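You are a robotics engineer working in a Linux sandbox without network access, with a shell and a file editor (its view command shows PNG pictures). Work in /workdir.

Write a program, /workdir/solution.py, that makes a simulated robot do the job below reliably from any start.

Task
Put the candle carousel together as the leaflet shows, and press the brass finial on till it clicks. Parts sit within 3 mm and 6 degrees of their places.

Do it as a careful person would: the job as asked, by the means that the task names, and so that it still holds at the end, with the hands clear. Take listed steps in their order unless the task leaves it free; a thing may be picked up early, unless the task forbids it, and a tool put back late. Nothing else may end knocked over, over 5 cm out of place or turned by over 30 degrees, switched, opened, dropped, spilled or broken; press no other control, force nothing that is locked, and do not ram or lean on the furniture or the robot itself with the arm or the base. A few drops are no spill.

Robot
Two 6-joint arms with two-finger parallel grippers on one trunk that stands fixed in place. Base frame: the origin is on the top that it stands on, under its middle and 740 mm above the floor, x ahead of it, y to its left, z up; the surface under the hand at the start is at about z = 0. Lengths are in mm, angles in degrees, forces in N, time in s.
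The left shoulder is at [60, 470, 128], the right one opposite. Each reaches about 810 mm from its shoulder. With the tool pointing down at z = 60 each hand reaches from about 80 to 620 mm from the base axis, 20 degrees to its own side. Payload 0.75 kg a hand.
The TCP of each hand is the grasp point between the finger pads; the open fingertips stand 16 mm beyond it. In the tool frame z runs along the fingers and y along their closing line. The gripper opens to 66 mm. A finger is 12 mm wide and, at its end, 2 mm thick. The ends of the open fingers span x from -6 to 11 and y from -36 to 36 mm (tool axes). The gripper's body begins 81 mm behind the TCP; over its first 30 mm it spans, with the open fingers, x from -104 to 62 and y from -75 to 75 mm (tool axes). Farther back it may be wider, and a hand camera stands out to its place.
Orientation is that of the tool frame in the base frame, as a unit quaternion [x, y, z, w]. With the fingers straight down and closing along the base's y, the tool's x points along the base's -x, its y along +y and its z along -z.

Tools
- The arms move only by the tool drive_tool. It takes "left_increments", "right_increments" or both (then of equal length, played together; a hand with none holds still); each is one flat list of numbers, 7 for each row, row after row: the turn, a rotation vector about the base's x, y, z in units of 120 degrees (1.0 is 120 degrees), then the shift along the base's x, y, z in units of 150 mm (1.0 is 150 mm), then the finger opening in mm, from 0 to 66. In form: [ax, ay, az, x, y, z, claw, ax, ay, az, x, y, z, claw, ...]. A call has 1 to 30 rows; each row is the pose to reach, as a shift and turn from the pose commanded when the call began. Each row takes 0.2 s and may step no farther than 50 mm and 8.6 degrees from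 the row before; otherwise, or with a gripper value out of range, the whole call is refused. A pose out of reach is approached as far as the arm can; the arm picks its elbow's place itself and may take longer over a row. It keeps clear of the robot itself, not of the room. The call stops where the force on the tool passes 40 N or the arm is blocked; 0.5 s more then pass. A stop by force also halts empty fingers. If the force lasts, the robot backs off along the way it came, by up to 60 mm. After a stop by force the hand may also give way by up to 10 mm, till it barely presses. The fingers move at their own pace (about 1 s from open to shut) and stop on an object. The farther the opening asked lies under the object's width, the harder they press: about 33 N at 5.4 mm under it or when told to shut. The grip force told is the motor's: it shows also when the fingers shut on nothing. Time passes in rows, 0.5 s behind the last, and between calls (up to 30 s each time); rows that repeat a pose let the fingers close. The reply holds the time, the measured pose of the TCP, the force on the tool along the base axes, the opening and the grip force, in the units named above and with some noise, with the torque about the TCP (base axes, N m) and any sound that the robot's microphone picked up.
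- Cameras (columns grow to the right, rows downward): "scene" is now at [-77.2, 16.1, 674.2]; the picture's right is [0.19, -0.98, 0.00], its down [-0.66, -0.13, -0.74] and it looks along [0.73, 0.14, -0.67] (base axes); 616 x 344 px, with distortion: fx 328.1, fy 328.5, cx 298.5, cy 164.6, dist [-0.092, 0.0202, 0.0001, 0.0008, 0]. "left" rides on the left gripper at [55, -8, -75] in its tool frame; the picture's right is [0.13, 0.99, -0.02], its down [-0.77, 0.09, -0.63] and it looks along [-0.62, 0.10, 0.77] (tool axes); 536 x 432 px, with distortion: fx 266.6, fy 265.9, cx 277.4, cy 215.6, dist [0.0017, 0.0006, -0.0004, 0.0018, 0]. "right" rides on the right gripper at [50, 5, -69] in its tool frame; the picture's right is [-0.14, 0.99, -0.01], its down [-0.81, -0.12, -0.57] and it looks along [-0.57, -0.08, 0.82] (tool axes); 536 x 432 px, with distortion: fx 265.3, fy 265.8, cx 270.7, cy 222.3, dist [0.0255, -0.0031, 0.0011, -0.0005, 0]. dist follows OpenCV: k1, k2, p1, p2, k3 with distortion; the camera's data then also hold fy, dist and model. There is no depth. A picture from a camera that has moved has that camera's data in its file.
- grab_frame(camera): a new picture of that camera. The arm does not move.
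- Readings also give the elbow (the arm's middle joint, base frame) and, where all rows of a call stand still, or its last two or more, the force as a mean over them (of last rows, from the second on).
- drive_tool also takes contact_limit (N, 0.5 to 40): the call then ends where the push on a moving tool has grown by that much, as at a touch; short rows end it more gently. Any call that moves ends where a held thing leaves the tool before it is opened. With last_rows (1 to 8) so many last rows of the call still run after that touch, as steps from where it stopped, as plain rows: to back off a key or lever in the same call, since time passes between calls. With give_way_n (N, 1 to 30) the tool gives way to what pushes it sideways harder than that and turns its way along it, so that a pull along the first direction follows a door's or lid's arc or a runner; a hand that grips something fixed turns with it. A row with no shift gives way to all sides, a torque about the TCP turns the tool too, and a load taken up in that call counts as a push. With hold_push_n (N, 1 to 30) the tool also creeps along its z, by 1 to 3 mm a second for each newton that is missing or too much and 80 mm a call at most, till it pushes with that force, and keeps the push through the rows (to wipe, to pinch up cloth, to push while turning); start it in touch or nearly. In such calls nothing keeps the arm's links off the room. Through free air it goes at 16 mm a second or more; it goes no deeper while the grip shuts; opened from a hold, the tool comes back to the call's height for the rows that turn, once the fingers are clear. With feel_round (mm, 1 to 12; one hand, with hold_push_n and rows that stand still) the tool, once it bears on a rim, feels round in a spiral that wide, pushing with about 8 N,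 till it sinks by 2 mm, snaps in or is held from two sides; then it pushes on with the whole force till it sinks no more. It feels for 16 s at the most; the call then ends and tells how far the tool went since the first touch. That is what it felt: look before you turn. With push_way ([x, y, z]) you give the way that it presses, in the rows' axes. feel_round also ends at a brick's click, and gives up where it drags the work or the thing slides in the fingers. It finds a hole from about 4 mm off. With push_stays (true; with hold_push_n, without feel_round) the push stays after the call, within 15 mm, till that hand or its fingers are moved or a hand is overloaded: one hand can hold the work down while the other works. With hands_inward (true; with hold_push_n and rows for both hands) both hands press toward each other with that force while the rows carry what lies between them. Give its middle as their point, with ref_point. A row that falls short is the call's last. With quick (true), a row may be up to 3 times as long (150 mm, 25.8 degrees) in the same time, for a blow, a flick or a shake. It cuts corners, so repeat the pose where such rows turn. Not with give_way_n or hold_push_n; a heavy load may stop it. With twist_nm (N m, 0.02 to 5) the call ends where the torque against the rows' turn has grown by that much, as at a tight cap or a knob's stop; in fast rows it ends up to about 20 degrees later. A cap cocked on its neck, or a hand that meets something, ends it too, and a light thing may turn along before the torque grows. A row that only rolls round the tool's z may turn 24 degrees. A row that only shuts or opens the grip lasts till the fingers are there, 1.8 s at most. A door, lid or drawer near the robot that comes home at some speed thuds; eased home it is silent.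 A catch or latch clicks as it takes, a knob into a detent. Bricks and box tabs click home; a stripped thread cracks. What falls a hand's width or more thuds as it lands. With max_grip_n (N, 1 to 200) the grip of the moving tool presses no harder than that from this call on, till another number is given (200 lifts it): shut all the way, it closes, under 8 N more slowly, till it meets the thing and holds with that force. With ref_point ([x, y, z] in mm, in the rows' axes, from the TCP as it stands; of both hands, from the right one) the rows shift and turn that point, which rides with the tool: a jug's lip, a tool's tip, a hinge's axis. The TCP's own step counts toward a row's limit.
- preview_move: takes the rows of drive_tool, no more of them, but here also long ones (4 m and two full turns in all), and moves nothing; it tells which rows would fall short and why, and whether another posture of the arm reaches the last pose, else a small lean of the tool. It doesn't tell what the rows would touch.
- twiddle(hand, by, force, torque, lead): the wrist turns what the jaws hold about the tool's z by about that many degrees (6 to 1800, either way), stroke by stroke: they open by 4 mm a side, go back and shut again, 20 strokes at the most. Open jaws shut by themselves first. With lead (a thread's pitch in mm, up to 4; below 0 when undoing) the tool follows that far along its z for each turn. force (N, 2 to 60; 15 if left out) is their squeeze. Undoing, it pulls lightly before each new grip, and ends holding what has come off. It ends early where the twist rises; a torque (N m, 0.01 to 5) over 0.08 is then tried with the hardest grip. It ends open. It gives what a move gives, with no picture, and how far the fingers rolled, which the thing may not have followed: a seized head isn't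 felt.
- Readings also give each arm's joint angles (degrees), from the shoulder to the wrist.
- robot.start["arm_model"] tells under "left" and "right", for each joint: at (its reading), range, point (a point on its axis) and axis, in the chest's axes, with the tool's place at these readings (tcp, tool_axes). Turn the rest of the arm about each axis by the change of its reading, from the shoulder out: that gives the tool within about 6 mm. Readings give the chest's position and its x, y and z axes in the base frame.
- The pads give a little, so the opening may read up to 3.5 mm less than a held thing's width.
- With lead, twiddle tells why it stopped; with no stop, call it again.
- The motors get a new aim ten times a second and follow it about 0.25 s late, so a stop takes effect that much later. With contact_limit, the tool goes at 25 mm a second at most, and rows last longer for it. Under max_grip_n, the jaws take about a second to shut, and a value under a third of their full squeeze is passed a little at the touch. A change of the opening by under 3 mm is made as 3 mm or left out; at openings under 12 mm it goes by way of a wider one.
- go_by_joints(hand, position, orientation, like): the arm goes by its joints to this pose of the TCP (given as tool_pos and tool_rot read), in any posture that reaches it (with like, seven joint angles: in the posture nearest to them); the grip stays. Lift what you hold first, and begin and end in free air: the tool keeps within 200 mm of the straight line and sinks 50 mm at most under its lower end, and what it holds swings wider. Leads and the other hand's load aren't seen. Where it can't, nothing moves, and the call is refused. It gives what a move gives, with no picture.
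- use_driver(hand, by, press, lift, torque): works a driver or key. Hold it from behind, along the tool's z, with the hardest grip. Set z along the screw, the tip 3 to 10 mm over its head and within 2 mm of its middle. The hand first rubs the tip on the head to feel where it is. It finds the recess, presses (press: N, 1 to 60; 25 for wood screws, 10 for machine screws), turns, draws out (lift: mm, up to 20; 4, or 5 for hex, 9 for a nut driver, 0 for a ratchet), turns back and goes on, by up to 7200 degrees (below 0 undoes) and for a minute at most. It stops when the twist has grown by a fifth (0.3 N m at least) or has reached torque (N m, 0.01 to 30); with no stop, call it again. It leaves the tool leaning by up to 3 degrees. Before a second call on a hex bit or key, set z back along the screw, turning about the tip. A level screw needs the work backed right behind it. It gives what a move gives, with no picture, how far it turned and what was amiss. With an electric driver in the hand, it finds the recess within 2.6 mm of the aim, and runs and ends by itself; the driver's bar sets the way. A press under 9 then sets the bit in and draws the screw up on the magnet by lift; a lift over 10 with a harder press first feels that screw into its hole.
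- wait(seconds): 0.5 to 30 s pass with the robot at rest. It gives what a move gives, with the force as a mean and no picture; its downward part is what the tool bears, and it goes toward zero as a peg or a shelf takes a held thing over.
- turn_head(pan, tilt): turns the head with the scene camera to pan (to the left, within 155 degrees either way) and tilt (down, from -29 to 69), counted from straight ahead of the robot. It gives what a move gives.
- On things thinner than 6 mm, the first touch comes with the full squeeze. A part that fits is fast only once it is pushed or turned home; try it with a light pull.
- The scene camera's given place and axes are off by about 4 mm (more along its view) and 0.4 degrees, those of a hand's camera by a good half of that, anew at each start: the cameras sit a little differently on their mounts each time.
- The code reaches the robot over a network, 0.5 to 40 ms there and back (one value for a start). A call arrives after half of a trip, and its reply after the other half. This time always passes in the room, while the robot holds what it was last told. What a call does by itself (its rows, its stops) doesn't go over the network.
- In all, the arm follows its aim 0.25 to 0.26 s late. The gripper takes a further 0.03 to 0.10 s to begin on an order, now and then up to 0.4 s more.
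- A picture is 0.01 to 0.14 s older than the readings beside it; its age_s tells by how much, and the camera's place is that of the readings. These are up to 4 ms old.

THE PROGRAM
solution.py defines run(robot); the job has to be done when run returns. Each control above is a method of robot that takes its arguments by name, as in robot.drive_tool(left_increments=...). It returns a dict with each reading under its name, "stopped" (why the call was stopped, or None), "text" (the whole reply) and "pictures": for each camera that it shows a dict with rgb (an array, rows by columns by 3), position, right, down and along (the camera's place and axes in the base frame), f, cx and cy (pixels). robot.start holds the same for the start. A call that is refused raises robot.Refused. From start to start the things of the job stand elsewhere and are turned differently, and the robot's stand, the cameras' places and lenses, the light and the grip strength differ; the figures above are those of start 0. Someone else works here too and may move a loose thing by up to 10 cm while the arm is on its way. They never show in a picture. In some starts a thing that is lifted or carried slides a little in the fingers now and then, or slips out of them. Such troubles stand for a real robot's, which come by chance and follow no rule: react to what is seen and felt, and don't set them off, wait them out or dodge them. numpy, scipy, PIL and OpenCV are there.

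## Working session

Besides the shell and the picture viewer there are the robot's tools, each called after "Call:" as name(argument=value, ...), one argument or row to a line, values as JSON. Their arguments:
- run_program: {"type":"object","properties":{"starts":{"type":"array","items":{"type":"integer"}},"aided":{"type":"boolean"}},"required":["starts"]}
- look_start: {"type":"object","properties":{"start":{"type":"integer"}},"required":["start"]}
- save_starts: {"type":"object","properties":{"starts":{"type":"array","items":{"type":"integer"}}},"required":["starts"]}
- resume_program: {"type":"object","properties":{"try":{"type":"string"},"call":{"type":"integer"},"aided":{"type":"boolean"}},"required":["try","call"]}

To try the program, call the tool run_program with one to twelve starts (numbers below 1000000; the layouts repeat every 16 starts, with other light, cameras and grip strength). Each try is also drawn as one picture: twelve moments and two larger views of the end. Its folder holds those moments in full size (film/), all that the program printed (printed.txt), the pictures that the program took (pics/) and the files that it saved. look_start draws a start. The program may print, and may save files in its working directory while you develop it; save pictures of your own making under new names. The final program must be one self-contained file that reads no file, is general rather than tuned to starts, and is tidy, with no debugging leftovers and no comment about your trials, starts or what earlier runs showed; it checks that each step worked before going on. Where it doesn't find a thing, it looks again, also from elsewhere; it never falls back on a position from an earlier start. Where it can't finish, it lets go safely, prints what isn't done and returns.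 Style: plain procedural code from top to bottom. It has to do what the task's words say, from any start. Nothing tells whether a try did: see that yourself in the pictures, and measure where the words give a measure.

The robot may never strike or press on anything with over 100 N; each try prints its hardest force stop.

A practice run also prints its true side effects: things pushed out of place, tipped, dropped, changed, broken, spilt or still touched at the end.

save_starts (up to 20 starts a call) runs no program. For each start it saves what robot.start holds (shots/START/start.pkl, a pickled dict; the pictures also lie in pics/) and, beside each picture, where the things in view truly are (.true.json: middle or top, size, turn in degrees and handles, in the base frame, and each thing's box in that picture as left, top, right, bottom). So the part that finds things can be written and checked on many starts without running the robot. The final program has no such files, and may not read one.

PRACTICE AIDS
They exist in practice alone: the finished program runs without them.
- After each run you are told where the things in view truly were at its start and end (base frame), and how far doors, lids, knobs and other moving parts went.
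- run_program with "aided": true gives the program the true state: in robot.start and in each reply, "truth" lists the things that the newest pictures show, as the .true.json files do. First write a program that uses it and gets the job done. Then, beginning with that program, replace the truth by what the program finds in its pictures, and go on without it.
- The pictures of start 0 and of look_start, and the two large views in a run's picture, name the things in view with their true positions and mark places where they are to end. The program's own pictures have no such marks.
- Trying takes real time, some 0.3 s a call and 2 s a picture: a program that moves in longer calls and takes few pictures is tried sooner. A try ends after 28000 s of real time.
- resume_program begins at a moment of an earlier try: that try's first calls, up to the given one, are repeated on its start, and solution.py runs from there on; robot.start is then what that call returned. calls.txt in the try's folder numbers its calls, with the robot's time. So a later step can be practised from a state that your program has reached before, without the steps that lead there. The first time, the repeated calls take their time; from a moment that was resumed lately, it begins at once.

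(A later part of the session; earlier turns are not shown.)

```bash
cd /workdir && wc -l dev/src/* && cat dev/mk.sh && cat dev/src/25_parts* dev/src/30_kinematics*
```

```text
   80 dev/src/10_geometry.py
  122 dev/src/20_shapes.py
  128 dev/src/25_parts.py
  105 dev/src/30_kinematics.py
  154 dev/src/40_estimate.py
  208 dev/src/50_seeing.py
  203 dev/src/60_search.py
   99 dev/src/70_room.py
  141 dev/src/75_motion.py
  232 dev/src/80_looking.py
  189 dev/src/85_plans.py
  263 dev/src/90_task.py
 1924 total
#!/bin/bash
# mk.sh [extra python]: dev build ;  mk.sh final: stripped build
cd /workdir
if [ "$1" = final ]; then cat dev/src/*.py | grep -v '# DEV$' > solution.py; else cat dev/src/*.py dev/head.py > solution.py; echo "$1" >> solution.py; fi
python3 -c "import ast;ast.parse(open('solution.py').read())"; wc -l solution.py
# ---------------------------------------------------------------- the things of the job, at their nominal size

def base_shape():
    cup = [(12.9, 24), (12.9, 26.2), (9.5, 28.2), (9.5, 37.1), (10.5, 39.2)]
    return shape(lathe([(102, 0), (105, 3), (105, 11), (101.9, 11.2), (101.9, 24)], WALNUT),
                 lathe([(11.9, 24), (11.9, 26.2)], BRASS), lathe([(4, 26.2), (4, 40), (2.7, 44.1)], GREY),
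                 *(lathe(cup, BRASS, at) for at in spokes(4) * 86.1),
                 *(hole(8.27, at + Z * 39.2) for at in spokes(4) * 86.1),
                 *(hole(5.38, at + Z * 24) for at in spokes(4, 0.5) * 66.55))


def spindle_shape():
    return shape(lathe([(47, 0), (47, 11.6)], WHITE), lathe([(10.8, 11.6), (10.8, 21.7), (4.8, 29.7)], WOOD),
                 lathe([(4.8, 29.7), (4.8, 124), (3.35, 124), (3.35, 150.5), (1.5, 152)], BRASS),
                 hole(4.3, X * 30.5 + Z * 11.6), hole(4.3, Z * 11.6 - X * 30.5), hole(4.2, 0 * Z, -Z))


def toadstool_shape():
    return shape(lathe([(3.45, 0), (4.05, 1), (4.05, 9.4), (9.2, 9.4), (9.2, 15), (7.3, 37)], WHITE),
                 lathe([(13.9, 37), (13.9, 40.2), (12.6, 43.7), (8.9, 49.2), (1.3, 53)], ORANGE))


def tree_shape():
    return shape(lathe([(3.3, 0), (4, 1), (4, 9.5), (8, 9.5), (8, 12.6), (4.1, 13.8), (4.1, 19.5)], WOOD),
                 lathe([(13, 19.5), (13, 22.4), (8.2, 35.6), (10.5, 35.6), (5.2, 49.7), (7.5, 49.7), (0.7, 70)], GREEN))


def pillar_shape():
    half = [(3.7, 0), (5, 1.8), (5, 12), (8.95, 12), (8.95, 20.1), (7, 23), (8.45, 27.7), (6.6, 35.7)]
    return shape(lathe([*half, (8.7, 64.5), *((r, 129 - z) for r, z in half[::-1])], WOOD))


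def candle_shape():
    return shape(lathe([(6, 0), (7.05, 1.2), (7.05, 63.1), (3.1, 70.5)], RED))


def cross_shape():
    end = [(75.7, -11), (79, -7.7), (79, 7.7), (75.7, 11)]
    return shape(*(prism(end + [(-x, -y) for x, y in end], 0, 7.7, RED, turn(Z, a)) for a in (0, 90)),
                 *(hole(radius, at + Z * z, facing) for z, facing in ((0, -Z), (7.7, Z))
                   for radius, at in zip((6.2, 5.8, 5.8, 5.8, 5.8), (0 * Z, *spokes(4) * 66.55))))


def hub_shape():
    return shape(lathe([(26.5, 0), (26.5, 15.7)], RED), hole(3.7, Z * 15.7), hole(3.7, 0 * Z, -Z),
                 *(square_hole(3.37, turn(Z, a) @ shift([17.7, 0, 15.7])) for a in range(0, 360, 60)))


def vane_shape():
    side = [(52.5, 7.7), (73.9, 23.1), (82, 24.2), (94, 23), (99.7, 15.5)]
    return shape(box((-4.3, 53.9), (-5.72, 5.72), (0, 11.55), WOOD), box((-2.84, 2.84), (-2.84, 2.84), (-14.1, 0), WOOD),
                 prism([(x, -y) for x, y in side] + side[::-1], -1.16, 1.16, WOOD, shift(Z * 5.6) @ turn(X, 29.2)))


def finial_shape():
    return shape(lathe([(9.3, 0), (9.3, 8.3), (5.9, 15.2), (9.3, 19.4), (10.7, 25.6), (9.35, 31.2), (5.3, 35.2),
                        (1, 37.2)], BRASS), hole(4, 0 * Z, -Z))


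def tray_shape(xs, ys, *fittings):
    rims = [box(span, ys, (8.3, 12), WOOD) for span in ((xs[0], xs[0] + 4), (xs[1] - 4, xs[1]))]
    rims += [box(xs, span, (8.3, 12), WOOD) for span in ((ys[0], ys[0] + 4), (ys[1] - 4, ys[1]))]
    return shape(box(xs, ys, (0, 8), WOOD), *rims, *fittings, pitch=4)


def pillar_tray_shape():
    return tray_shape((-34, 269), (-39.3, 219.5), *(box((x - 12, x + 12), (-26, 206), (8.3, 21), WOOD) for x in (0, 65)),
                      *(box((130, 250), (y - 3.8, y + 3.8), (8.3, 18), WOOD) for y in (122, 182)))


def vane_tray_shape():
    return tray_shape((-129.5, 171.5), (-91.7, 165),
                      *(box((x + a, x + b), (-83.5, 83.5), (8.3, 25.8), WOOD)
                        for x in (0, 145) for a, b in ((-10, 10), (-51.7, -44.2))),
                      *(box((x - 12, x + 12), (123, 147), (8.3, 18), WOOD) for x in (-95, -30)),
                      *(hole(4.3, np.array([x, 135, 18])) for x in (-95, -30)))


def leaflet_shape():
    return shape(box((-189, 0), (-211, 211), (0, 2), WHITE), box((-3, 0), (-211, 211), (2, 300), WHITE, turn(Y, -30)),
                 *(prism([(-182, 2), (-4, 2), (-126, 211)], -1, 1, WHITE, shift(Y * y) @ turn(X, 90))
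                   for y in (-125, 125)), pitch=10)


def fingers_shape():
    """The outline of the wide open fingers, as the hand's own camera sees it."""
    pieces, facing = [], unit([0.6, 0, -0.8])
    for side in (1, -1):
        a, b, c, d, e = corners = np.array([(-21.49, 38.58, -40), (-1.26, 32.87, 15.61), (8.61, 32.87, 15.61),
                                            (8.61, 35.1, 15.61), (14.66, 48.78, -15)]) * [1, side, 1]
        edges = [line(*ends, facing, facing, outward, CREASE, GREY)
                 for ends, outward in (((a, b), -Y * side), ((b, c), -Y * side), ((d, e), X))]
        pieces.append((np.vstack(edges), [((corners + corners.mean(0)) / 2, GREY)]))
    return shape(*pieces)


SHAPES = {"base": base_shape, "pillar tray": pillar_tray_shape, "vane tray": vane_tray_shape, "leaflet": leaflet_shape,
          "spindle": spindle_shape, "toadstool": toadstool_shape, "tree": tree_shape, "pillar": pillar_shape,
          "candle": candle_shape, "cross": cross_shape, "hub": hub_shape, "vane": vane_shape, "finial": finial_shape,
          "fingers": fingers_shape}
FIXED_SIZE = ("leaflet", "fingers")
FURNITURE = ("base", "pillar tray", "vane tray", "leaflet")
STEPS = (("spindle", 1), ("toadstool", 1), ("tree", 1), ("pillar", 4), ("candle", 4), ("cross", 1), ("hub", 1),
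         ("vane", 6), ("finial", 1))

# The ways in which things can rest on a flat top.
RESTS = {name: turn(Y, tilts) for name, tilts in (
    ("spindle", (0, 107)), ("toadstool", (0, 80, 152)), ("tree", (0, 100)), ("pillar", (0, 90)), ("candle", (0, 90)),
    ("hub", (0, 90)), ("finial", (87, 0)), *((name, (0,)) for name in ("cross", *FURNITURE)))}
RESTS["vane"] = turn(Y, (10, 0, -15, 0, 0, 0)) @ turn(X, (-29, 0, -20, 165, -133, 40))
STEADY = {name: [1] if name in ("toadstool", "tree", "pillar") else [0, 1] if name in ("candle", "finial") else [0]
          for name in RESTS}  # the ones in which a part may be laid down

# Where each part belongs: what carries it, its poses there, and how far it slides in.
FIGURE_HOLES = ("spindle", shift([(30.5, 0, 2.2), (-30.5, 0, 2.2)]), 9.4)
HOMES = {"spindle": ("base", shift([Z * 26.2]), 17.9), "toadstool": FIGURE_HOLES, "tree": FIGURE_HOLES,
         "pillar": ("base", shift(spokes(4, 0.5) * 66.55 + Z * 12), 12),
         "candle": ("base", shift(spokes(4) * 86.1 + Z * 26.2), 13),
         "cross": ("base", shift([Z * 129]) @ turn(Z, 45), 49.2), "hub": ("spindle", shift([Z * 124]), 28),
         "vane": ("hub", turn(Z, range(0, 360, 60)) @ shift([17.7, 0, 15.7]), 14.1),
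         "finial": ("spindle", shift([Z * 140]), 12)}
FIGURE_BLOCKS = ("vane tray", shift([(-95, 135, 8.6), (-30, 135, 8.6)]), 9.4)
RACKS = {"toadstool": FIGURE_BLOCKS, "tree": FIGURE_BLOCKS,
         "pillar": ("pillar tray", shift([(0, 60 * k, 9) for k in range(4)]), 12),
         "candle": ("pillar tray", shift([(65, 60 * k, 8) for k in range(4)]), 13),
         "vane": ("vane tray", shift([(x, 62 * k, 26) for x in (0, 145) for k in (-1, 0, 1)]) @ turn(Z, 180), 14.1)}


# ---------------------------------------------------------------- the arms' kinematics

SHOULDERS = {"left": np.array([60.0, 470, 128]), "right": np.array([60.0, -470, 128])}
UPPER_ARM, FOREARM, HAND = np.array([59.55, 0, 300]), 300.0, 199.8
JOINTS = ((0 * Z, Z), (0 * Z, Y), (UPPER_ARM, Y), (FOREARM * Z, Z), (0 * Z, Y), (HAND * Z, Z))
LOWEST, HIGHEST = np.array([-110, -70, 27, -163, -93, -163]), np.array([110, 61, 160, 163, 115, 163])


def frames(arm, joints):
    """The frames behind the six joints; the last one is the tool's. Takes any number of postures."""
    joints = np.asarray(joints, float)
    T, chain = shift(SHOULDERS[arm.name]), []
    for j, (reach, axis) in enumerate(JOINTS):
        T = T @ shift(reach) @ turn(axis, joints[..., j])
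        chain.append(T)
    return np.stack(chain, -3)


def solve(arm, tool, bend=1):
    """Joint angles for tool poses, with the wrist bent to the given side; NaN where out of reach."""
    R = tool[..., :3, :3]
    x, y, z = np.moveaxis(tool[..., :3, 3] - R[..., 2] * HAND - SHOULDERS[arm.name], -1, 0)
    upper, crank = norm(UPPER_ARM), np.arctan2(UPPER_ARM[0], UPPER_ARM[2])
    cosine = (x * x + y * y + z * z - upper ** 2 - FOREARM ** 2) / (2 * upper * FOREARM)
    elbow = np.arccos(np.where(abs(cosine) <= 1, cosine, np.nan))
    lean = np.arctan2(np.hypot(x, y), z) - np.arctan2(FOREARM * np.sin(elbow), upper + FOREARM * cosine)
    joints = np.stack([np.arctan2(y, x), lean - crank, elbow + crank, 0 * x, 0 * x, 0 * x], -1) / DEG
    M = frames(arm, joints)[..., 2, :3, :3].swapaxes(-1, -2) @ R
    joints[..., 3] = np.arctan2(bend * M[..., 1, 2], bend * M[..., 0, 2]) / DEG
    joints[..., 4] = bend * np.arccos(np.clip(M[..., 2, 2], -1, 1)) / DEG
    joints[..., 5] = np.arctan2(bend * M[..., 2, 1], -bend * M[..., 2, 0]) / DEG
    return joints


def tool_at(arm, joints):
    """Where the tool truly is in the room at these postures."""
    return arm.parent.pose @ frames(arm, joints)[..., -1, :, :] @ arm.hand.pose


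def joints_for(arm, tools, bend):
    """The postures that truly bring the tool to these poses in the room."""
    return solve(arm, inverse(arm.parent.pose) @ tools @ inverse(arm.hand.pose), bend)


def levers(arm, joints, point):
    """How a point on the hand shifts and turns with each joint, per radian."""
    chain = frames(arm, joints)
    axes = np.einsum("...jab,jb->...ja", chain[..., :3, :3], [axis for _, axis in JOINTS])
    return np.concatenate([np.cross(axes, point[..., None, :] - chain[..., :3, 3]), axes], -1).swapaxes(-1, -2)


def leeway(joints):
    """How far postures are from the joints' ends and from a straight wrist, in degrees."""
    room = np.minimum(np.minimum(joints - LOWEST, HIGHEST - joints).min(-1), abs(joints[..., 4]) - 12)
    return np.nan_to_num(room, nan=-99)


def pointing(course, tilt, roll=0):
    """Tool orientation: tilted from straight down toward the course, then rolled about the fingers."""
    return turn(Z, course) @ turn(Y, 180 - tilt) @ turn(Z, roll)


# ---------------------------------------------------------------- the arms' bulk, as balls (x, y, z, radius)

def balls(radius, xs, ys, zs):
    """Balls whose middles fill the given spans."""
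    ticks = [np.linspace(a, b, int(np.ceil((b - a) / radius)) + 1) for a, b in (xs, ys, zs)]
    return np.array([(*middle, radius) for middle in product(*ticks)])


def finger_balls():
    """One finger, with its pad's tip at y = 0."""
    layers = []
    for z in (14.3, 12, 9, 5.5, 1, -4, -10, -17, -25, -35, -46, -62):
        low, high, inner, outer = (np.interp(-z, (-15.6, 15, 30, 46, 60), side) for side in (
            (-2, -13.5, -19.5, -26, -21), (9.5, 17, 22, 32, 24), (0, 3.1, 4.6, 6, 6), (2, 17, 24, 28, 28)))
        r = (outer - inner) / 2
        layers.append(balls(r * 1.1, (low + r, high - r), (inner + r * 1.1,) * 2, (z, z)))
    return np.vstack(layers)


FINGER = finger_balls()
GRIPPER = np.vstack([balls(13, (-9, 12), (-66, 66), (-89, -89)), balls(12.5, (30, 51), (0, 0), (-84, -84)),
                     balls(20, (-45, -2), (0, 0), (-117, -117)), balls(25, (-94, -72), (-4, 4), (-122, -116)),
                     balls(36, (0, 0), (0, 0), (-170, -150))])
LINKS = ((1, balls(45, (10, 10), (0, 0), (60, 290))), (2, balls(42, (0, 0), (0, 0), (0, 300))))


def hand_balls(gap):
    """The gripper with its fingers and its cameras, in the tool's frame."""
    finger = FINGER + [0, gap / 2, 0, 0]
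    return np.vstack([finger, finger * [1, -1, 1, 1], GRIPPER])


def carried(T, bulk):
    middles = apply(T, bulk[..., :3])
    return np.concatenate([middles, np.broadcast_to(bulk[..., 3:], (*middles.shape[:-1], 1))], -1)


def arm_balls(arm, joints, hand):
    """The whole arm in the room, for any number of postures, with the given balls at its tool."""
    chain = arm.parent.pose @ frames(arm, joints)
    return np.concatenate([carried(chain[..., j, :, :], bulk) for j, bulk in ((5, hand), *LINKS)], -2)
```

```bash
cd /workdir && cat dev/src/10_* dev/src/40_* dev/src/70_*
```

```text
"""Puts the candle carousel together in the leaflet's order and presses the finial home."""
from contextlib import suppress
from itertools import islice, product
from types import SimpleNamespace as Record

import cv2
import numpy as np
from scipy.spatial import ConvexHull, cKDTree
from scipy.spatial.transform import Rotation

# ---------------------------------------------------------------- poses

X, Y, Z = np.eye(3)
DEG = np.pi / 180
norm, inverse = np.linalg.norm, np.linalg.inv


def unit(v):
    v = np.asarray(v, float)
    return v / (norm(v, axis=-1, keepdims=True) + 1e-12)


def wrap(degrees, period=360):
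    return (degrees + period / 2) % period - period / 2


def heading(v):
    return np.arctan2(v[..., 1], v[..., 0]) / DEG


def angle(a, b):
    return np.arccos(np.clip((unit(a) * unit(b)).sum(-1), -1, 1)) / DEG


def shift(v):
    T = np.zeros((*np.shape(v)[:-1], 4, 4)) + np.eye(4)
    T[..., :3, 3] = v
    return T


def twist(d):
    """Poses from shifts (mm) and rotation vectors (radians)."""
    d = np.array(d, float)
    T = shift(d[..., :3])
    T[..., :3, :3] = Rotation.from_rotvec(d[..., 3:].reshape(-1, 3)).as_matrix().reshape(*d.shape[:-1], 3, 3)
    return T


def untwist(T):
    return np.r_[T[:3, 3], Rotation.from_matrix(T[:3, :3]).as_rotvec()]


def turn(axis, degrees):
    x, y, z = axis
    K = np.array([[0, -z, y, 0], [z, 0, -x, 0], [-y, x, 0, 0], [0, 0, 0, 0]])
    a = np.asarray(degrees, float)[..., None, None] * DEG
    return np.eye(4) + np.sin(a) * K + (1 - np.cos(a)) * (K @ K)


def apply(T, points):
    """One point, or rows of points, carried by one pose or by many."""
    if np.ndim(points) == 1:
        return T[..., :3, :3] @ points + T[..., :3, 3]
    return points @ T[..., :3, :3].swapaxes(-1, -2) + T[..., None, :3, 3]


def some(rows, count):
    """So many of the rows, evenly picked."""
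    return rows[np.linspace(0, len(rows) - 1, count).round().astype(int)]


def adjoint(T):
    """Carries a small twist from the frame T to the frame that T is given in."""
    x, y, z = T[:3, 3]
    A = np.zeros((6, 6))
    A[:3, :3] = A[3:, 3:] = T[:3, :3]
    A[:3, 3:] = np.array([[0, -z, y], [z, 0, -x], [-y, x, 0]]) @ T[:3, :3]
    return A


# ---------------------------------------------------------------- where everything is
# One Kalman filter holds the kit's size and six errors for each thing: the parts, the table, the arms' joints,
# the cameras and the places from which the last pictures were taken. A thing's pose is given in its parent's frame.

SLOTS, KEPT_VIEWS = 52, 16
HEAD = np.array([-77.0, 0, 674])


def new_thing(world, name, parent=None, pose=np.eye(4), mm=0.0, degrees=0.0):
    first = 1 + 6 * len(world.things)
    thing = Record(name=name, slot=slice(first, first + 6), shape=world.shapes.get(name), known=False,
                   seat=None, setbacks=0, misses=0)
    world.things.append(thing)
    put(world, thing, parent, pose, mm, degrees)
    return thing


def errors(mm, degrees):
    return np.r_[np.ones(3) * mm, np.ones(3) * degrees * DEG]


def put(world, thing, parent, pose, mm=0.0, degrees=0.0):
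    """Forgets what was known of a thing's pose and starts anew."""
    thing.parent, thing.pose = parent, pose
    world.spread[thing.slot] = world.spread[:, thing.slot] = 0
    world.spread[thing.slot, thing.slot] = np.diag(errors(mm, degrees) ** 2)


def place_of(thing):
    return thing.pose if thing.parent is None else place_of(thing.parent) @ thing.pose


def middle_of(thing):
    return apply(place_of(thing), thing.shape.middle)


def posture(arm):
    return arm.reading + arm.offsets


def leverage(world, thing):
    """How each error in the filter moves a thing in the room."""
    J = np.zeros((6, len(world.spread)))
    while thing is not None:
        if thing.name in SHOULDERS:
            J[:, thing.slot] = levers(thing, posture(thing), 0 * Z)
        else:
            J[:, thing.slot] = adjoint(place_of(thing))
        thing = thing.parent
    return J


def attach(world, thing, parent):
    """Lets a thing ride with another parent from where it is."""
    T = place_of(thing)
    F = adjoint(inverse(T)) @ (leverage(world, thing) - leverage(world, parent))
    world.spread[thing.slot] = F @ world.spread
    world.spread[:, thing.slot] = world.spread @ F.T
    thing.parent, thing.pose = parent, T if parent is None else inverse(place_of(parent)) @ T


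def loosen(world, thing, mm, degrees, pivot=None):
    """Allows that a thing has shifted and turned (room's axes), about its middle or the given point."""
    A = adjoint(inverse(place_of(thing)) @ shift(middle_of(thing) if pivot is None else pivot))
    world.spread[thing.slot, thing.slot] += A * errors(mm, degrees) ** 2 @ A.T


def correct(world, change):
    """Takes the estimated errors out of the size and the poses."""
    world.size *= 1 + change[0]
    for name, form in world.shapes.items():
        if name not in FIXED_SIZE:
            for field in ("point", "offsets", "centres", "radii", "corners", "skin", "middle", "radius"):
                setattr(form, field, getattr(form, field) * (1 + change[0]))
    for thing, step in zip(world.things, twist(change[1:].reshape(-1, 6))):
        if thing.name in SHOULDERS:
            thing.offsets = thing.offsets + change[thing.slot] / DEG
            thing.pose = frames(thing, posture(thing))[-1]
        else:
            thing.pose = thing.pose @ step


def tool_reading(reply, name):
    return twist([*reply[name + "_tool_pos"], *Rotation.from_quat(reply[name + "_tool_rot"]).as_rotvec()])


def camera_reading(picture):
    axes = np.array([picture["right"], picture["down"], picture["along"]]).T
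    return twist([*picture["position"], *Rotation.from_matrix(axes).as_rotvec()])


def take_readings(world, reply):
    """Follows the arms. A hand's small error of its own fades and comes anew as the arm travels."""
    world.reply = reply
    for arm in world.arms:
        joints = np.delete(reply[arm.name + "_joint angles"], 2) * arm.signs
        finer = solve(arm, tool_reading(reply, arm.name), 1 if joints[4] > 0 else -1)
        if abs(finer - joints).max() < 1:
            joints = finer
        kept, slot = np.exp(-norm(joints - arm.reading) / 60), arm.hand.slot
        arm.reading, arm.gap = joints, reply[arm.name + "_finger_gap"]
        arm.pose = frames(arm, posture(arm))[-1]
        arm.hand.pose = twist(untwist(arm.hand.pose) * kept)
        world.spread[slot] *= kept
        world.spread[:, slot] *= kept
        world.spread[slot, slot] += np.diag(errors(0.3, 0.1) ** 2) * (1 - kept ** 2)


def new_world(robot, seed):
    world = Record(robot=robot, shapes={name: make() for name, make in SHAPES.items()}, size=1.0, things=[], arms=[],
                   spread=np.zeros((1 + 6 * SLOTS,) * 2), views=[], table_edges=[], clicks=0,
                   random=np.random.default_rng(seed))
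    world.spread[0, 0] = 0.045 ** 2
    world.table = new_thing(world, "table", mm=(0, 0, 8), degrees=(0.05, 0.05, 0))
    world.head = new_thing(world, "head", None, shift(HEAD), 4, 0.4)
    reply = robot.wait(seconds=0.5)
    for name, signs in (("left", (-1, 1, 1, -1, 1, -1)), ("right", (1,) * 6)):
        foot = new_thing(world, "foot", mm=(5, 3, 2.5), degrees=(0.3, 0.3, 0))
        arm = new_thing(world, name, foot, mm=np.array([0.8, 0.35, 0.35]) * DEG, degrees=2.3)
        arm.signs, arm.reading, arm.offsets, arm.load = np.array(signs), np.zeros(6), np.zeros(6), None
        arm.lags, arm.claw = np.zeros((2, 6)), 66.0
        arm.hand = new_thing(world, "hand", arm)
        arm.lens = Record(picture=robot.grab_frame(camera=name)["pictures"][name])
        mount = inverse(tool_reading(reply, name)) @ camera_reading(arm.lens.picture)
        arm.camera = new_thing(world, "camera", arm.hand, mount, 2.5, 0.3)
        arm.fingers = new_thing(world, "fingers", arm.hand)
        world.arms.append(arm)
    world.parts = [new_thing(world, name, world.table) for name, count in STEPS for _ in range(count)]
    world.bodies = [new_thing(world, name, world.table) for name in FURNITURE] + world.parts
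    take_readings(world, reply)
    for arm in world.arms:
        arm.aim = arm.reading
    return world


def forget(world, body):
    """Marks a thing as lost; its last known place is kept as a hint for the search."""
    attach(world, body, world.table)
    body.known, body.seat = False, None


def named(world, name):
    return [body for body in world.bodies if body.name == name]


def seats(world, name, table):
    """The places for a kind of part, from HOMES or RACKS, at the kit's size."""
    if name not in table:
        return []
    carrier, poses, depth = table[name]
    return [Record(carrier=body, pose=shift(pose[:3, 3] * (world.size - 1)) @ pose, depth=depth * world.size)
            for body in named(world, carrier) if body.known for pose in poses]


# ---------------------------------------------------------------- keeping clear of things

ROOMY = 32  # the clearance that quick moves need
FIST = np.array([(0, 0, -20, 45), (0, 35, -85, 45), (0, -35, -85, 45), (-65, 0, -120, 50), (0, 0, -160, 45)])


class Trouble(Exception):
    """A step did not go as planned."""


def partner(world, arm):
    return world.arms[arm is world.arms[0]]


def thinned(points, pitch):
    return points[np.unique((points / pitch).round() @ [1, 1e3, 1e6], return_index=True)[1]]


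def part_balls(part):
    return np.insert(thinned(part.shape.skin, 10), 3, 1, 1)


def bulk_of(arm):
    """The hand and what it holds, as balls in the tool's frame."""
    return np.vstack([hand_balls(arm.gap)] + ([carried(arm.load.pose, part_balls(arm.load))] if arm.load else []))


def surroundings(world, but=(), floor=0):
    """The things that stand about; unknown ones may reach up to the floor. Postures of the other arm go into room.company."""
    skipped = [*but, *(arm.load for arm in world.arms)]
    points = np.vstack([-1000 * Z] + [apply(place_of(body), body.shape.skin) for body in world.bodies
                                      if body.known and body not in skipped])
    fine, coarse = (cKDTree(cloud, 48, balanced_tree=False) for cloud in (points, thinned(points, 7)))
    return Record(world=world, fine=fine, coarse=coarse, floor=floor, company=[])


def gaps(room, bulk, enough):
    """How far each ball is from the table and the things on it."""
    radii = bulk[..., 3]
    distances = bulk[..., 2] - place_of(room.world.table)[2, 3] - room.floor * (bulk[..., 0] > 220)
    for small, large, tree in ((0, 6, room.fine), (6, 14, room.coarse), (14, 50, room.coarse)):
        group = (radii > small) & (radii <= large)
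        distances[group] = np.minimum(distances[group], tree.query(bulk[group][:, :3], distance_upper_bound=large + enough)[0])
    return np.minimum(distances - radii, enough)


def clearance(room, arm, joints, bulk):
    """How far an arm is from everything, up to ROOMY, for any number of postures."""
    result, valid = np.full(joints.shape[:-1], -99.0), np.isfinite(joints).all(-1)
    result[valid] = gaps(room, arm_balls(arm, joints[valid], bulk), ROOMY).min(-1)
    ours = arm_balls(arm, joints[valid], FIST)[:, :, None]
    for other in room.company:
        theirs = arm_balls(partner(room.world, arm), other, FIST)
        apart = norm(ours[..., :3] - theirs[:, :3], axis=-1) - ours[..., 3] - theirs[:, 3]
        result[valid] = np.minimum(result[valid], apart.min((1, 2)) - 15)
    return result


def bend_of(joints):
    return 1 if joints[4] > 0 else -1


def way_out(room, arm, joints, bulk):
    """The best straight way from a posture into the open: where it ends, and its tightest spot."""
    tool, lengths = tool_at(arm, joints), np.arange(7, 170, 7)
    back, home = -tool[:3, 2], unit((SHOULDERS[arm.name] - tool[:3, 3]) * [1, 1, 0])
    ways = unit([Z, Z + back, back, back * [1, 1, 0.3], 2 * Z + home, Z + home])
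    paths = joints_for(arm, shift(ways[:, None] * lengths[:, None]) @ tool, bend_of(joints))
    smooth = abs(np.diff(paths, axis=1, prepend=np.broadcast_to(joints, (len(ways), 1, 6)))).max(2) < 15
    paths[~(smooth & (leeway(paths) > min(0, leeway(joints) - 1)))] = np.nan
    free = clearance(room, arm, paths, bulk)
    tightest = np.minimum.accumulate(free, axis=1)
    merits = 25 * np.tanh(tightest / 6) + np.minimum(tightest, 14) + 0.6 * free - 0.03 * lengths
    best = np.unravel_index(merits.argmax(), merits.shape)
    return Record(joints=paths[best], tightest=tightest[best], free=free[best])


def route(room, arm, start, goal, bulk):
    """Postures to pass on the way from one posture to another, with the arm raised as far as needed."""
    def tightest(a, b):
        return clearance(room, arm, np.linspace(a, b, int(abs(b - a) @ [0.5, 0.5, 0.4, 0.15, 0.2, 0.1]) + 2), bulk).min()

    wanted = min(tightest(start, start), tightest(goal, goal)) - 3
    best, stops = tightest(start, goal), [goal]
    for height in np.linspace(8, 60, 90):
        if best >= wanted:
            break
        shares = np.sort(np.clip(room.world.random.uniform(-0.5, 1.5, (room.world.random.integers(1, 3), 6)), 0, 1), 0)
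        raised = start + (goal - start) * shares
        raised[:, 1:3] -= room.world.random.uniform((0.2, -0.7), (1, 0.7), (len(raised), 2)) * height
        tried = [*np.clip(raised, LOWEST + 3, HIGHEST - 3), goal]
        free = min(tightest(a, b) for a, b in zip([start] + tried, tried))
        if free > best and leeway(np.array(tried[:-1])).min() > -6:
            best, stops = free, tried
    if best < min(12, wanted):
        raise Trouble(f"the {arm.name} arm has no free way")
    return stops
```

```bash
cd /workdir && cat dev/src/75_* dev/src/80_*
```

```text
# ---------------------------------------------------------------- moving the arms
# Friction gives each joint some play: it follows its aim only once that leads by enough. Both the middle and the
# width of the play grow with the weight that the joint bears. Figures are in degrees and N m, one for each joint.

WEIGHTS = ((1, (20, 0, 200), 7.8), (2, (0, 0, 150), 7.4), (5, (-9, 0, -111), 8.3))  # link, where on it, N
SAG = np.array([0, 0.147, 0.11, 0.7, 0.2, 0])
PLAY, PLAY_BY_WEIGHT = np.array([0.15, 0.3, 0.5, 0.25, 0.25, 0.22]), np.array([0, 0.1, 0, 0, 0, 0])
DROOP = np.array([0, 0.32, 0, 0, 0, 0])
SCATTER = np.array([0.07, 0.11, 0.15, 0.15, 0.16, 0.14])
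STIFFNESS = np.array([2.5, 6, 6.5, 1.2, 3.7, 0.2])


def lag(arm, joints, sides):
    """How far the joints stand from their aims after moving up (side 1) or down (-1), or in the middle of their play (0)."""
    chain = frames(arm, joints)
    torques = sum(-weight / 1000 * levers(arm, joints, apply(chain[..., j, :, :], np.array(at)))[..., 2, :] * (np.arange(6) <= j)
                  for j, at, weight in WEIGHTS)
    learnt = arm.lags[0] * (1 - sides) / 2 + arm.lags[1] * (1 + sides) / 2
    return DROOP + SAG * torques - sides * (PLAY + PLAY_BY_WEIGHT * abs(torques)) + learnt


def aim_for(arm, joints, sides):
    return joints - arm.offsets - lag(arm, joints, sides)


def command(world, arm, control, aim, **arguments):
    """Calls the robot, and keeps track of the arm's aim and of its load."""
    try:
        reply = control(**arguments)
    except world.robot.Refused as refusal:
        raise Trouble(f"the {arm.name} arm refused a move: {refusal}") from refusal
    take_readings(world, reply)
    halted = reply["stopped"] or "commanded pose is now" in reply["text"]
    arm.aim = arm.reading if halted else aim
    world.clicks += "click" in reply["text"].lower()
    if arm.load and arm.claw == 0 and arm.gap < arm.held_gap / 3:
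        lost, arm.load = arm.load, None
        forget(world, lost)
        raise Trouble(f"the {lost.name} slipped out of the fingers")
    if halted:
        raise Trouble(f"the {arm.name} arm stopped short: {reply['stopped']}")


def swing(world, arm, joints):
    """A quick move through open space."""
    aim = aim_for(arm, joints, np.sign(joints - posture(arm)))
    tool = frames(arm, aim)[-1]
    command(world, arm, world.robot.go_by_joints, aim, hand=arm.name, position=tool[:3, 3].tolist(),
            orientation=Rotation.from_matrix(tool[:3, :3]).as_quat().tolist(), like=np.insert(aim * arm.signs, 2, 0).tolist())
    note("swing", arm.name, joints.round(), "err", posture(arm) - joints)  # DEV


def drive(world, arm, aims, **options):
    """Plays the aims as rows; long steps are cut up."""
    tools = frames(arm, [arm.aim, *aims])[:, -1]
    strides = [max(norm(d[:3]) / 45, norm(d[3:]) / DEG / 8) for d in map(untwist, inverse(tools[:-1]) @ tools[1:])]
    aims = np.vstack([np.linspace(a, b, int(stride) + 2)[1:] for a, b, stride in zip([arm.aim, *aims], aims, strides)])
    for batch in np.array_split(aims, (len(aims) + 29) // 30):
        start, tools = frames(arm, arm.aim)[-1], frames(arm, batch)[:, -1]
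        turns = Rotation.from_matrix(tools[:, :3, :3] @ start[:3, :3].T).as_rotvec(degrees=True)
        rows = np.c_[turns / 120, (tools[:, :3, 3] - start[:3, 3]) / 150, np.full(len(batch), arm.claw)]
        command(world, arm, world.robot.drive_tool, batch[-1], **{arm.name + "_increments": rows.round(7).ravel().tolist()}, **options)


def set_claw(world, arm, opening, **options):
    arm.claw = float(min(opening, 66))
    drive(world, arm, [arm.aim] * 2, **options)


def follow(world, arm, path, freely=True):
    """Leads the joints along postures; those that are to stay rest in the middle of their play. Free moves teach the lags."""
    start = posture(arm)
    path = np.vstack([start, path])
    sides = np.sign(np.diff(path, axis=0)) * (np.ptp(path, axis=0) > 0.02)
    aims = aim_for(arm, path[1:], sides)
    drive(world, arm, [aim_for(arm, start, 0.7 * sides[0]), *aims, aims[-1]])
    note("motion", arm.name, start, path[-1], posture(arm), sides[-1], arm.reading - arm.aim, len(path), freely)  # DEV
    if freely:
        stuck = (posture(arm) - start) * sides[-1] < 0.03
        surprise = np.clip(posture(arm) - path[-1] - 0.1 * stuck * sides[-1], -0.5, 0.5)
        arm.lags += 0.25 * surprise * (sides[-1] == [[-1], [1]])


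def glide(world, arm, goal, pace=8, freely=True):
    """Moves the tool straight to a pose, by so many millimetres a row."""
    tool = place_of(arm.hand)
    way = untwist(inverse(tool) @ goal)
    rows = int(max(norm(way[:3]), norm(way[3:]) * 150) / pace) + 1
    path = joints_for(arm, tool @ twist(np.linspace(0 * way, way, rows + 1)[1:]), bend_of(posture(arm)))
    if leeway(path).min() < -5 or abs(np.diff([posture(arm), *path], axis=0)).max() > 30:
        raise Trouble(f"a pose is out of the {arm.name} arm's reach")
    follow(world, arm, path, freely)
    note("glide", arm.name, (goal[:3, 3] - tool[:3, 3]).round(), "err", place_of(arm.hand)[:3, 3] - goal[:3, 3], "F", world.reply[arm.name + "_contact_force"])  # DEV


def line_up(world, arm, goal, tip, within):
    """Brings a point that rides with the tool closely to its place, each time with the few joints that serve best."""
    weights = 1 / errors((within, within, 1.5), 1.0)
    for count in range(14):
        tool = place_of(arm.hand)
        miss = np.r_[apply(goal, tip) - apply(tool, tip), untwist(goal @ inverse(tool))[3:]] * weights
        if max(norm(miss[:2]), abs(miss[2]), norm(miss[3:])) < 1:
            break
        J = weights[:, None] * levers(arm, posture(arm), apply(tool, tip)) * DEG
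        choices = np.array(list(product((0, 1), repeat=6))[1:])
        steps = np.linalg.pinv(J * choices[:, None]) @ miss
        costs = ((steps @ J.T - miss) ** 2).sum(1) + 0.3 * choices @ ((J * SCATTER) ** 2).sum(0)
        follow(world, arm, posture(arm) + steps[costs.argmin()])
    note("line_up", count, miss[:3] / weights[:3])  # DEV


def press(world, arm, point, force):
    """Leans on what is under the point with about that force, by giving each joint its share of it."""
    torques = force @ levers(arm, posture(arm), point)[:3] / 1000
    follow(world, arm, posture(arm) + np.outer((0.5, 1), torques / STIFFNESS), freely=False)


def back_out(world, arm):
    """Leaves a tight spot on a straight way."""
    room = surroundings(world)
    if clearance(room, arm, posture(arm)[None], bulk_of(arm))[0] < ROOMY - 8:
        room.company = [posture(partner(world, arm))]
        way = way_out(room, arm, posture(arm), bulk_of(arm))
        if np.isfinite(way.joints).all():
            glide(world, arm, tool_at(arm, way.joints))


def travel(world, arm, joints, floor=0):
    """Goes to a posture in the open, round whatever is in the way."""
    if abs(joints - posture(arm)).max() > 0.5:
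        back_out(world, arm)
        room = surroundings(world, floor=floor)
        room.company = [posture(partner(world, arm))]
        for stop in route(room, arm, posture(arm), joints, bulk_of(arm)):
            swing(world, arm, stop)


def park(world, arm):
    travel(world, arm, solve(arm, shift(SHOULDERS[arm.name] + [270, 0, 160]) @ pointing(0, 20)))


# ---------------------------------------------------------------- looking

def take_view(world, arm):
    """A new picture from a hand's camera, or from the head's if no arm is given."""
    camera = arm.name if arm else "scene"
    view = new_view(world, world.robot.grab_frame(camera=camera)["pictures"][camera], arm)
    if arm and arm.gap > 65 and not arm.fingers.known:
        arm.fingers.known = track(world, arm.fingers, [view], 0.5)
    return view


def track(world, thing, views, least=0.33):
    """Refines a thing's pose from the views, if it shows in them about where it is thought to be."""
    fitted = fit(world, thing, views)
    found = fitted.quality * fitted.count / (fitted.count + 8) > least
    before = place_of(thing)  # DEV
    if found:
        adopt(world, fitted)
    note("track", thing.name, found, fitted.quality, fitted.count, untwist(inverse(before) @ place_of(thing)) / errors(1, 1))  # DEV
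    return found


def viewpoint(world, room, arm, points, wants, distance, liking, screen=None):
    """The posture from which an arm's camera sees most of what is wanted, and how well it sees each point.

    liking rates places for the camera; the screen is more balls that will be in the way."""
    random, count = world.random, 5000
    targets = points[random.choice(len(points), count, p=wants / wants.sum())]
    tools = pointing(heading(targets - SHOULDERS[arm.name]) + random.uniform(-70, 70, count),
                     random.uniform(-10, 75, count), random.normal(0, 60, count))
    sights = unit(random.uniform((-0.4, -0.4, 1), (0.4, 0.3, 1), (count, 3))) * random.uniform(1, 1.6, (count, 1)) * distance
    tools[:, :3, 3] = targets - (tools @ arm.camera.pose @ shift(sights))[:, :3, 3]
    joints = joints_for(arm, tools, 1)
    joints = np.vstack([posture(arm), joints[(leeway(joints) > 6) & (tools[:, 2, 3] > room.floor + ROOMY + 10)]])
    cameras = tool_at(arm, joints) @ arm.camera.pose
    local = apply(inverse(cameras), points)
    pixels = project(arm.lens, local)
    seen = read_at(clear_of(arm.lens, carried(inverse(arm.camera.pose), bulk_of(arm))), pixels)
    seen *= in_picture(arm.lens, pixels) * np.minimum(1, distance / norm(local, axis=2)) ** 1.5
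    likes = liking(cameras[:, :3, 3]) * (1 - abs(joints - joints[0]).max(1) / 900) * np.where(np.arange(len(joints)), 1, 1.15)
    batches = np.array_split(np.argsort(-likes * (seen @ wants)), len(joints) // 200 + 1)
    best = Record(merit=0)
    for i in islice((i for batch in batches for i in batch[clearance(room, arm, joints[batch], bulk_of(arm)) >= ROOMY - 1]), 40):
        eye = cameras[i, :3, 3]
        if likes[i] * seen[i] @ wants > best.merit:
            seen[i] *= ~behind_things(world, eye, points + 3 * unit(eye - points), [a.load for a in world.arms])
            if screen is not None:
                seen[i] *= ~behind_balls(screen - [*eye, 0], points - eye)
            best = max(best, Record(merit=likes[i] * seen[i] @ wants, joints=joints[i], seen=seen[i]), key=lambda view: view.merit)
    return best


def look_over_table(world, count, hints=()):
    """Pictures of the table from the head and from so many places of the hands, above all round the hints."""
    spots = np.array(list(product(range(250, 800, 35), range(-600, 601, 35), [20.0])))
    spots = spots[room_on_table(world, spots) > 0]
    wants = np.where(spots[:, 0] > 330, 1, 0.3) + sum(8 * np.exp(-(norm(spots - hint, axis=1) / 130) ** 2) for hint in hints)
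    for arm in world.arms:
        park(world, arm)
    views, eyes = [take_view(world, None)], [0 * Z]
    floor = max([0] + [part.shape.corners[:, 2].max() for part in world.parts if not part.known])
    for _ in range(count):
        room, options = surroundings(world, floor=floor), []
        for arm in world.arms:
            room.company = [posture(partner(world, arm))]
            options.append(viewpoint(world, room, arm, spots, wants, 250, lambda places: np.tanh(
                norm(places[:, None] - eyes, axis=2).min(1) / 110)))
        best = int(options[1].merit > options[0].merit)
        if options[best].merit > 0:
            travel(world, world.arms[best], options[best].joints, floor)
            views.append(take_view(world, world.arms[best]))
            eyes.append(place_of(views[-1])[:3, 3])
            wants *= 1 - 0.6 * options[best].seen
            for body in world.bodies[:3]:
                if body.known:
                    track(world, body, views[-1:], 0.38)
    return views


def calibrate(world):
    """Finds the furniture from the head, then learns each arm's errors from how its camera sees the base."""
    base = world.bodies[0]
    for arm in world.arms:
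        park(world, arm)
    take_readings(world, world.robot.turn_head(pan=world.random.uniform(-3, 3), tilt=50))
    scene = take_view(world, None)
    if not all([find(world, name, [scene], 0.25) for name in ("base", "leaflet")]):
        raise Trouble("the base or the leaflet was not found")
    find_table_edges(world, scene)
    for arm in world.arms:
        rim, eyes = apply(place_of(base), spokes(24) * 100 + Z * 30), [0 * Z]
        for _ in range(3):
            view = viewpoint(world, surroundings(world, floor=180), arm, rim, np.ones(len(rim)), 270, lambda places: np.tanh(
                norm(places[:, None] - eyes, axis=2).min(1) / 120))
            if not view.merit:
                raise Trouble("the base is out of sight")
            travel(world, arm, view.joints, 180)
            if not track(world, base, [take_view(world, arm)], 0.42):
                raise Trouble("the base is not where it was seen")
            eyes.append(place_of(arm.camera)[:3, 3])
        park(world, arm)
    if not track(world, base, [take_view(world, None)], 0.33):
        raise Trouble("the base has moved")


def best_views(world, thing, views):
    return sorted(views, key=lambda view: -len(showing(world, view, thing)))[:4]


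def still_there(world, body, views):
    """False only if the views show the thing's place well, and not the thing."""
    fitted = fit(world, body, best_views(world, body, views))
    note("still", body.name, fitted.quality, fitted.count)  # DEV
    if fitted.quality > 0.33:
        adopt(world, fitted)
    return fitted.count < 50 or fitted.quality > (0.4 if body.name == "base" else 0.27)


def find_base_again(world, views):
    """The base has been moved, with all that is on it."""
    base, riders = world.bodies[0], [part for part in world.parts if part.seat]
    before = base.pose
    for body in (base, *riders):
        body.known = False
    found = find(world, "base", views, 0.35)
    quarters = round(heading((inverse(base.pose) @ before)[:3, 0]) / 90)
    put(world, base, world.table, base.pose @ turn(Z, 90 * quarters) if found else before, (3, 3, 0), (0, 0, 2))
    for body in (base, *riders):
        body.known = True
    if not (found and track(world, base, best_views(world, base, views))):
        raise Trouble("the base was not found")


def settle(world, part):
    """Counts a part as fitted if it is in one of its seats."""
    for seat in free_seats(world, part.name, HOMES):
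        off = inverse(seat_pose(seat)) @ place_of(part)
        yaw = heading(off[:3, 0])
        skew = wrap(yaw, {"vane": 360, "cross": 90}.get(part.name, 1e-6))
        carrier_fitted = seat.carrier.name == "base" or seat.carrier.seat
        if norm(off[:3, 3]) < 15: note("settle", part.name, off[:3, 3], angle(off[:3, 2], Z), skew)  # DEV
        if carrier_fitted and norm(off[:3, 3]) < 2.2 and angle(off[:3, 2], Z) < 5 and abs(skew) < 9:
            part.seat = seat
            put(world, part, seat.carrier, seat.pose @ turn(Z, yaw), 0.3, (1, 1, 3))
            return True
    return False


def likely_places(world):
    """Where missing parts were last seen, or else the free seats in their racks."""
    missing = [part for part in world.parts if not part.known]
    return ([middle_of(part) * [1, 1, 0] for part in missing if part.setbacks]
            + [seat_pose(seat)[:3, 3] for part in missing if not part.setbacks for seat in free_seats(world, part.name, RACKS)])


def survey(world, count, hints=()):
    """Looks the table over, checks what is known, and searches for the rest."""
    unsettle(world)
    views = look_over_table(world, count, hints)
    if not still_there(world, world.bodies[0], views):
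        find_base_again(world, views)
    for body in world.bodies[1:]:
        if body.known and body.name != "leaflet" and body.parent.name != "hand" and not still_there(world, body, views):
            forget(world, body)
    for name in ("pillar tray", "vane tray"):
        find(world, name, views, 0.25)
    for least in (0.55, 0.5, 0.45):
        for name in ("spindle", "cross", "hub", "toadstool", "tree", "candle", "pillar", "vane", "finial"):
            find(world, name, views, least + (0.1 if name == "vane" else 0))
    for part in world.parts:
        if part.known and not part.seat and part.parent.name != "hand" and settle(world, part):
            track(world, part, best_views(world, part, views))
    snapshot(world, "survey", views)  # DEV


def unsettle(world):
    """Allows that the base has been pushed a little, and that the spindle and the hub have rocked and turned."""
    loosen(world, world.bodies[0], (1.5, 1.5, 0), (0, 0, 1))
    for part in named(world, "spindle") + named(world, "hub"):
        if part.seat:
            loosen(world, part, (0.1, 0.1, 0.05), (0.5, 0.5, 3), place_of(part)[:3, 3])


def track_carousel(world, views):
    """Finds the base, the spindle and the hub anew after they may have been touched."""
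    unsettle(world)
    if not track(world, world.bodies[0], views, 0.38):
        raise Trouble("the base is not where it was")
    for part in named(world, "spindle") + named(world, "hub") + named(world, "vane"):
        if part.seat:
            track(world, part, views)


def track_load(world, arm, views):
    """Finds how the held part lies in the fingers; it may have slid, or swung square to the pads."""
    part = arm.load
    spot = apply(inverse(part.pose), PAD)
    across = part.pose[:3, 1] * np.sign(part.pose[1, 1]) if part.name in ("vane", "cross") else unit(Y - part.pose[:3, 2] * part.pose[1, 2])
    swing = unit(np.cross(across, Y)) * angle(across, Y) * DEG
    poses = [shift(PAD) @ twist([0, 0, 0, *(swing * share)]) @ shift(-PAD) @ part.pose
             for share in np.linspace(0, 1, int(norm(swing) / DEG / 8) + 1)]

    def quality(trial):
        pose, mm = trial
        put(world, part, arm.hand, pose)
        loosen(world, part, mm, 2 * mm, apply(place_of(part), spot))
        return fit(world, part, views).quality - 0.01 * mm

    quality(max(product(poses, (1.5, 5)), key=quality))
    if not track(world, part, views):
        put(world, part, arm.hand, poses[0], 2, 4)
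        return False
    return True


def watch(world, arm, postures, points):
    """Brings the other hand's camera to where it sees the points from the side, clear of the arm's postures."""
    room, tool = surroundings(world), tool_at(arm, postures[-1])
    room.company = [posture(arm), *postures]
    middle = points.mean(0)
    own = unit(middle - apply(tool, arm.camera.pose[:3, 3]))

    def liking(places):
        sights = unit(middle - places)
        return (0.2 + norm(np.cross(sights, own), axis=1)) * np.exp(-((sights[:, 2] + 0.55) / 0.6) ** 2)

    view = viewpoint(world, room, partner(world, arm), points, np.ones(len(points)), 170, liking, carried(tool, hand_balls(arm.gap)))
    if not view.merit:
        raise Trouble("the other hand finds no place to watch from")
    travel(world, partner(world, arm), view.joints)
```

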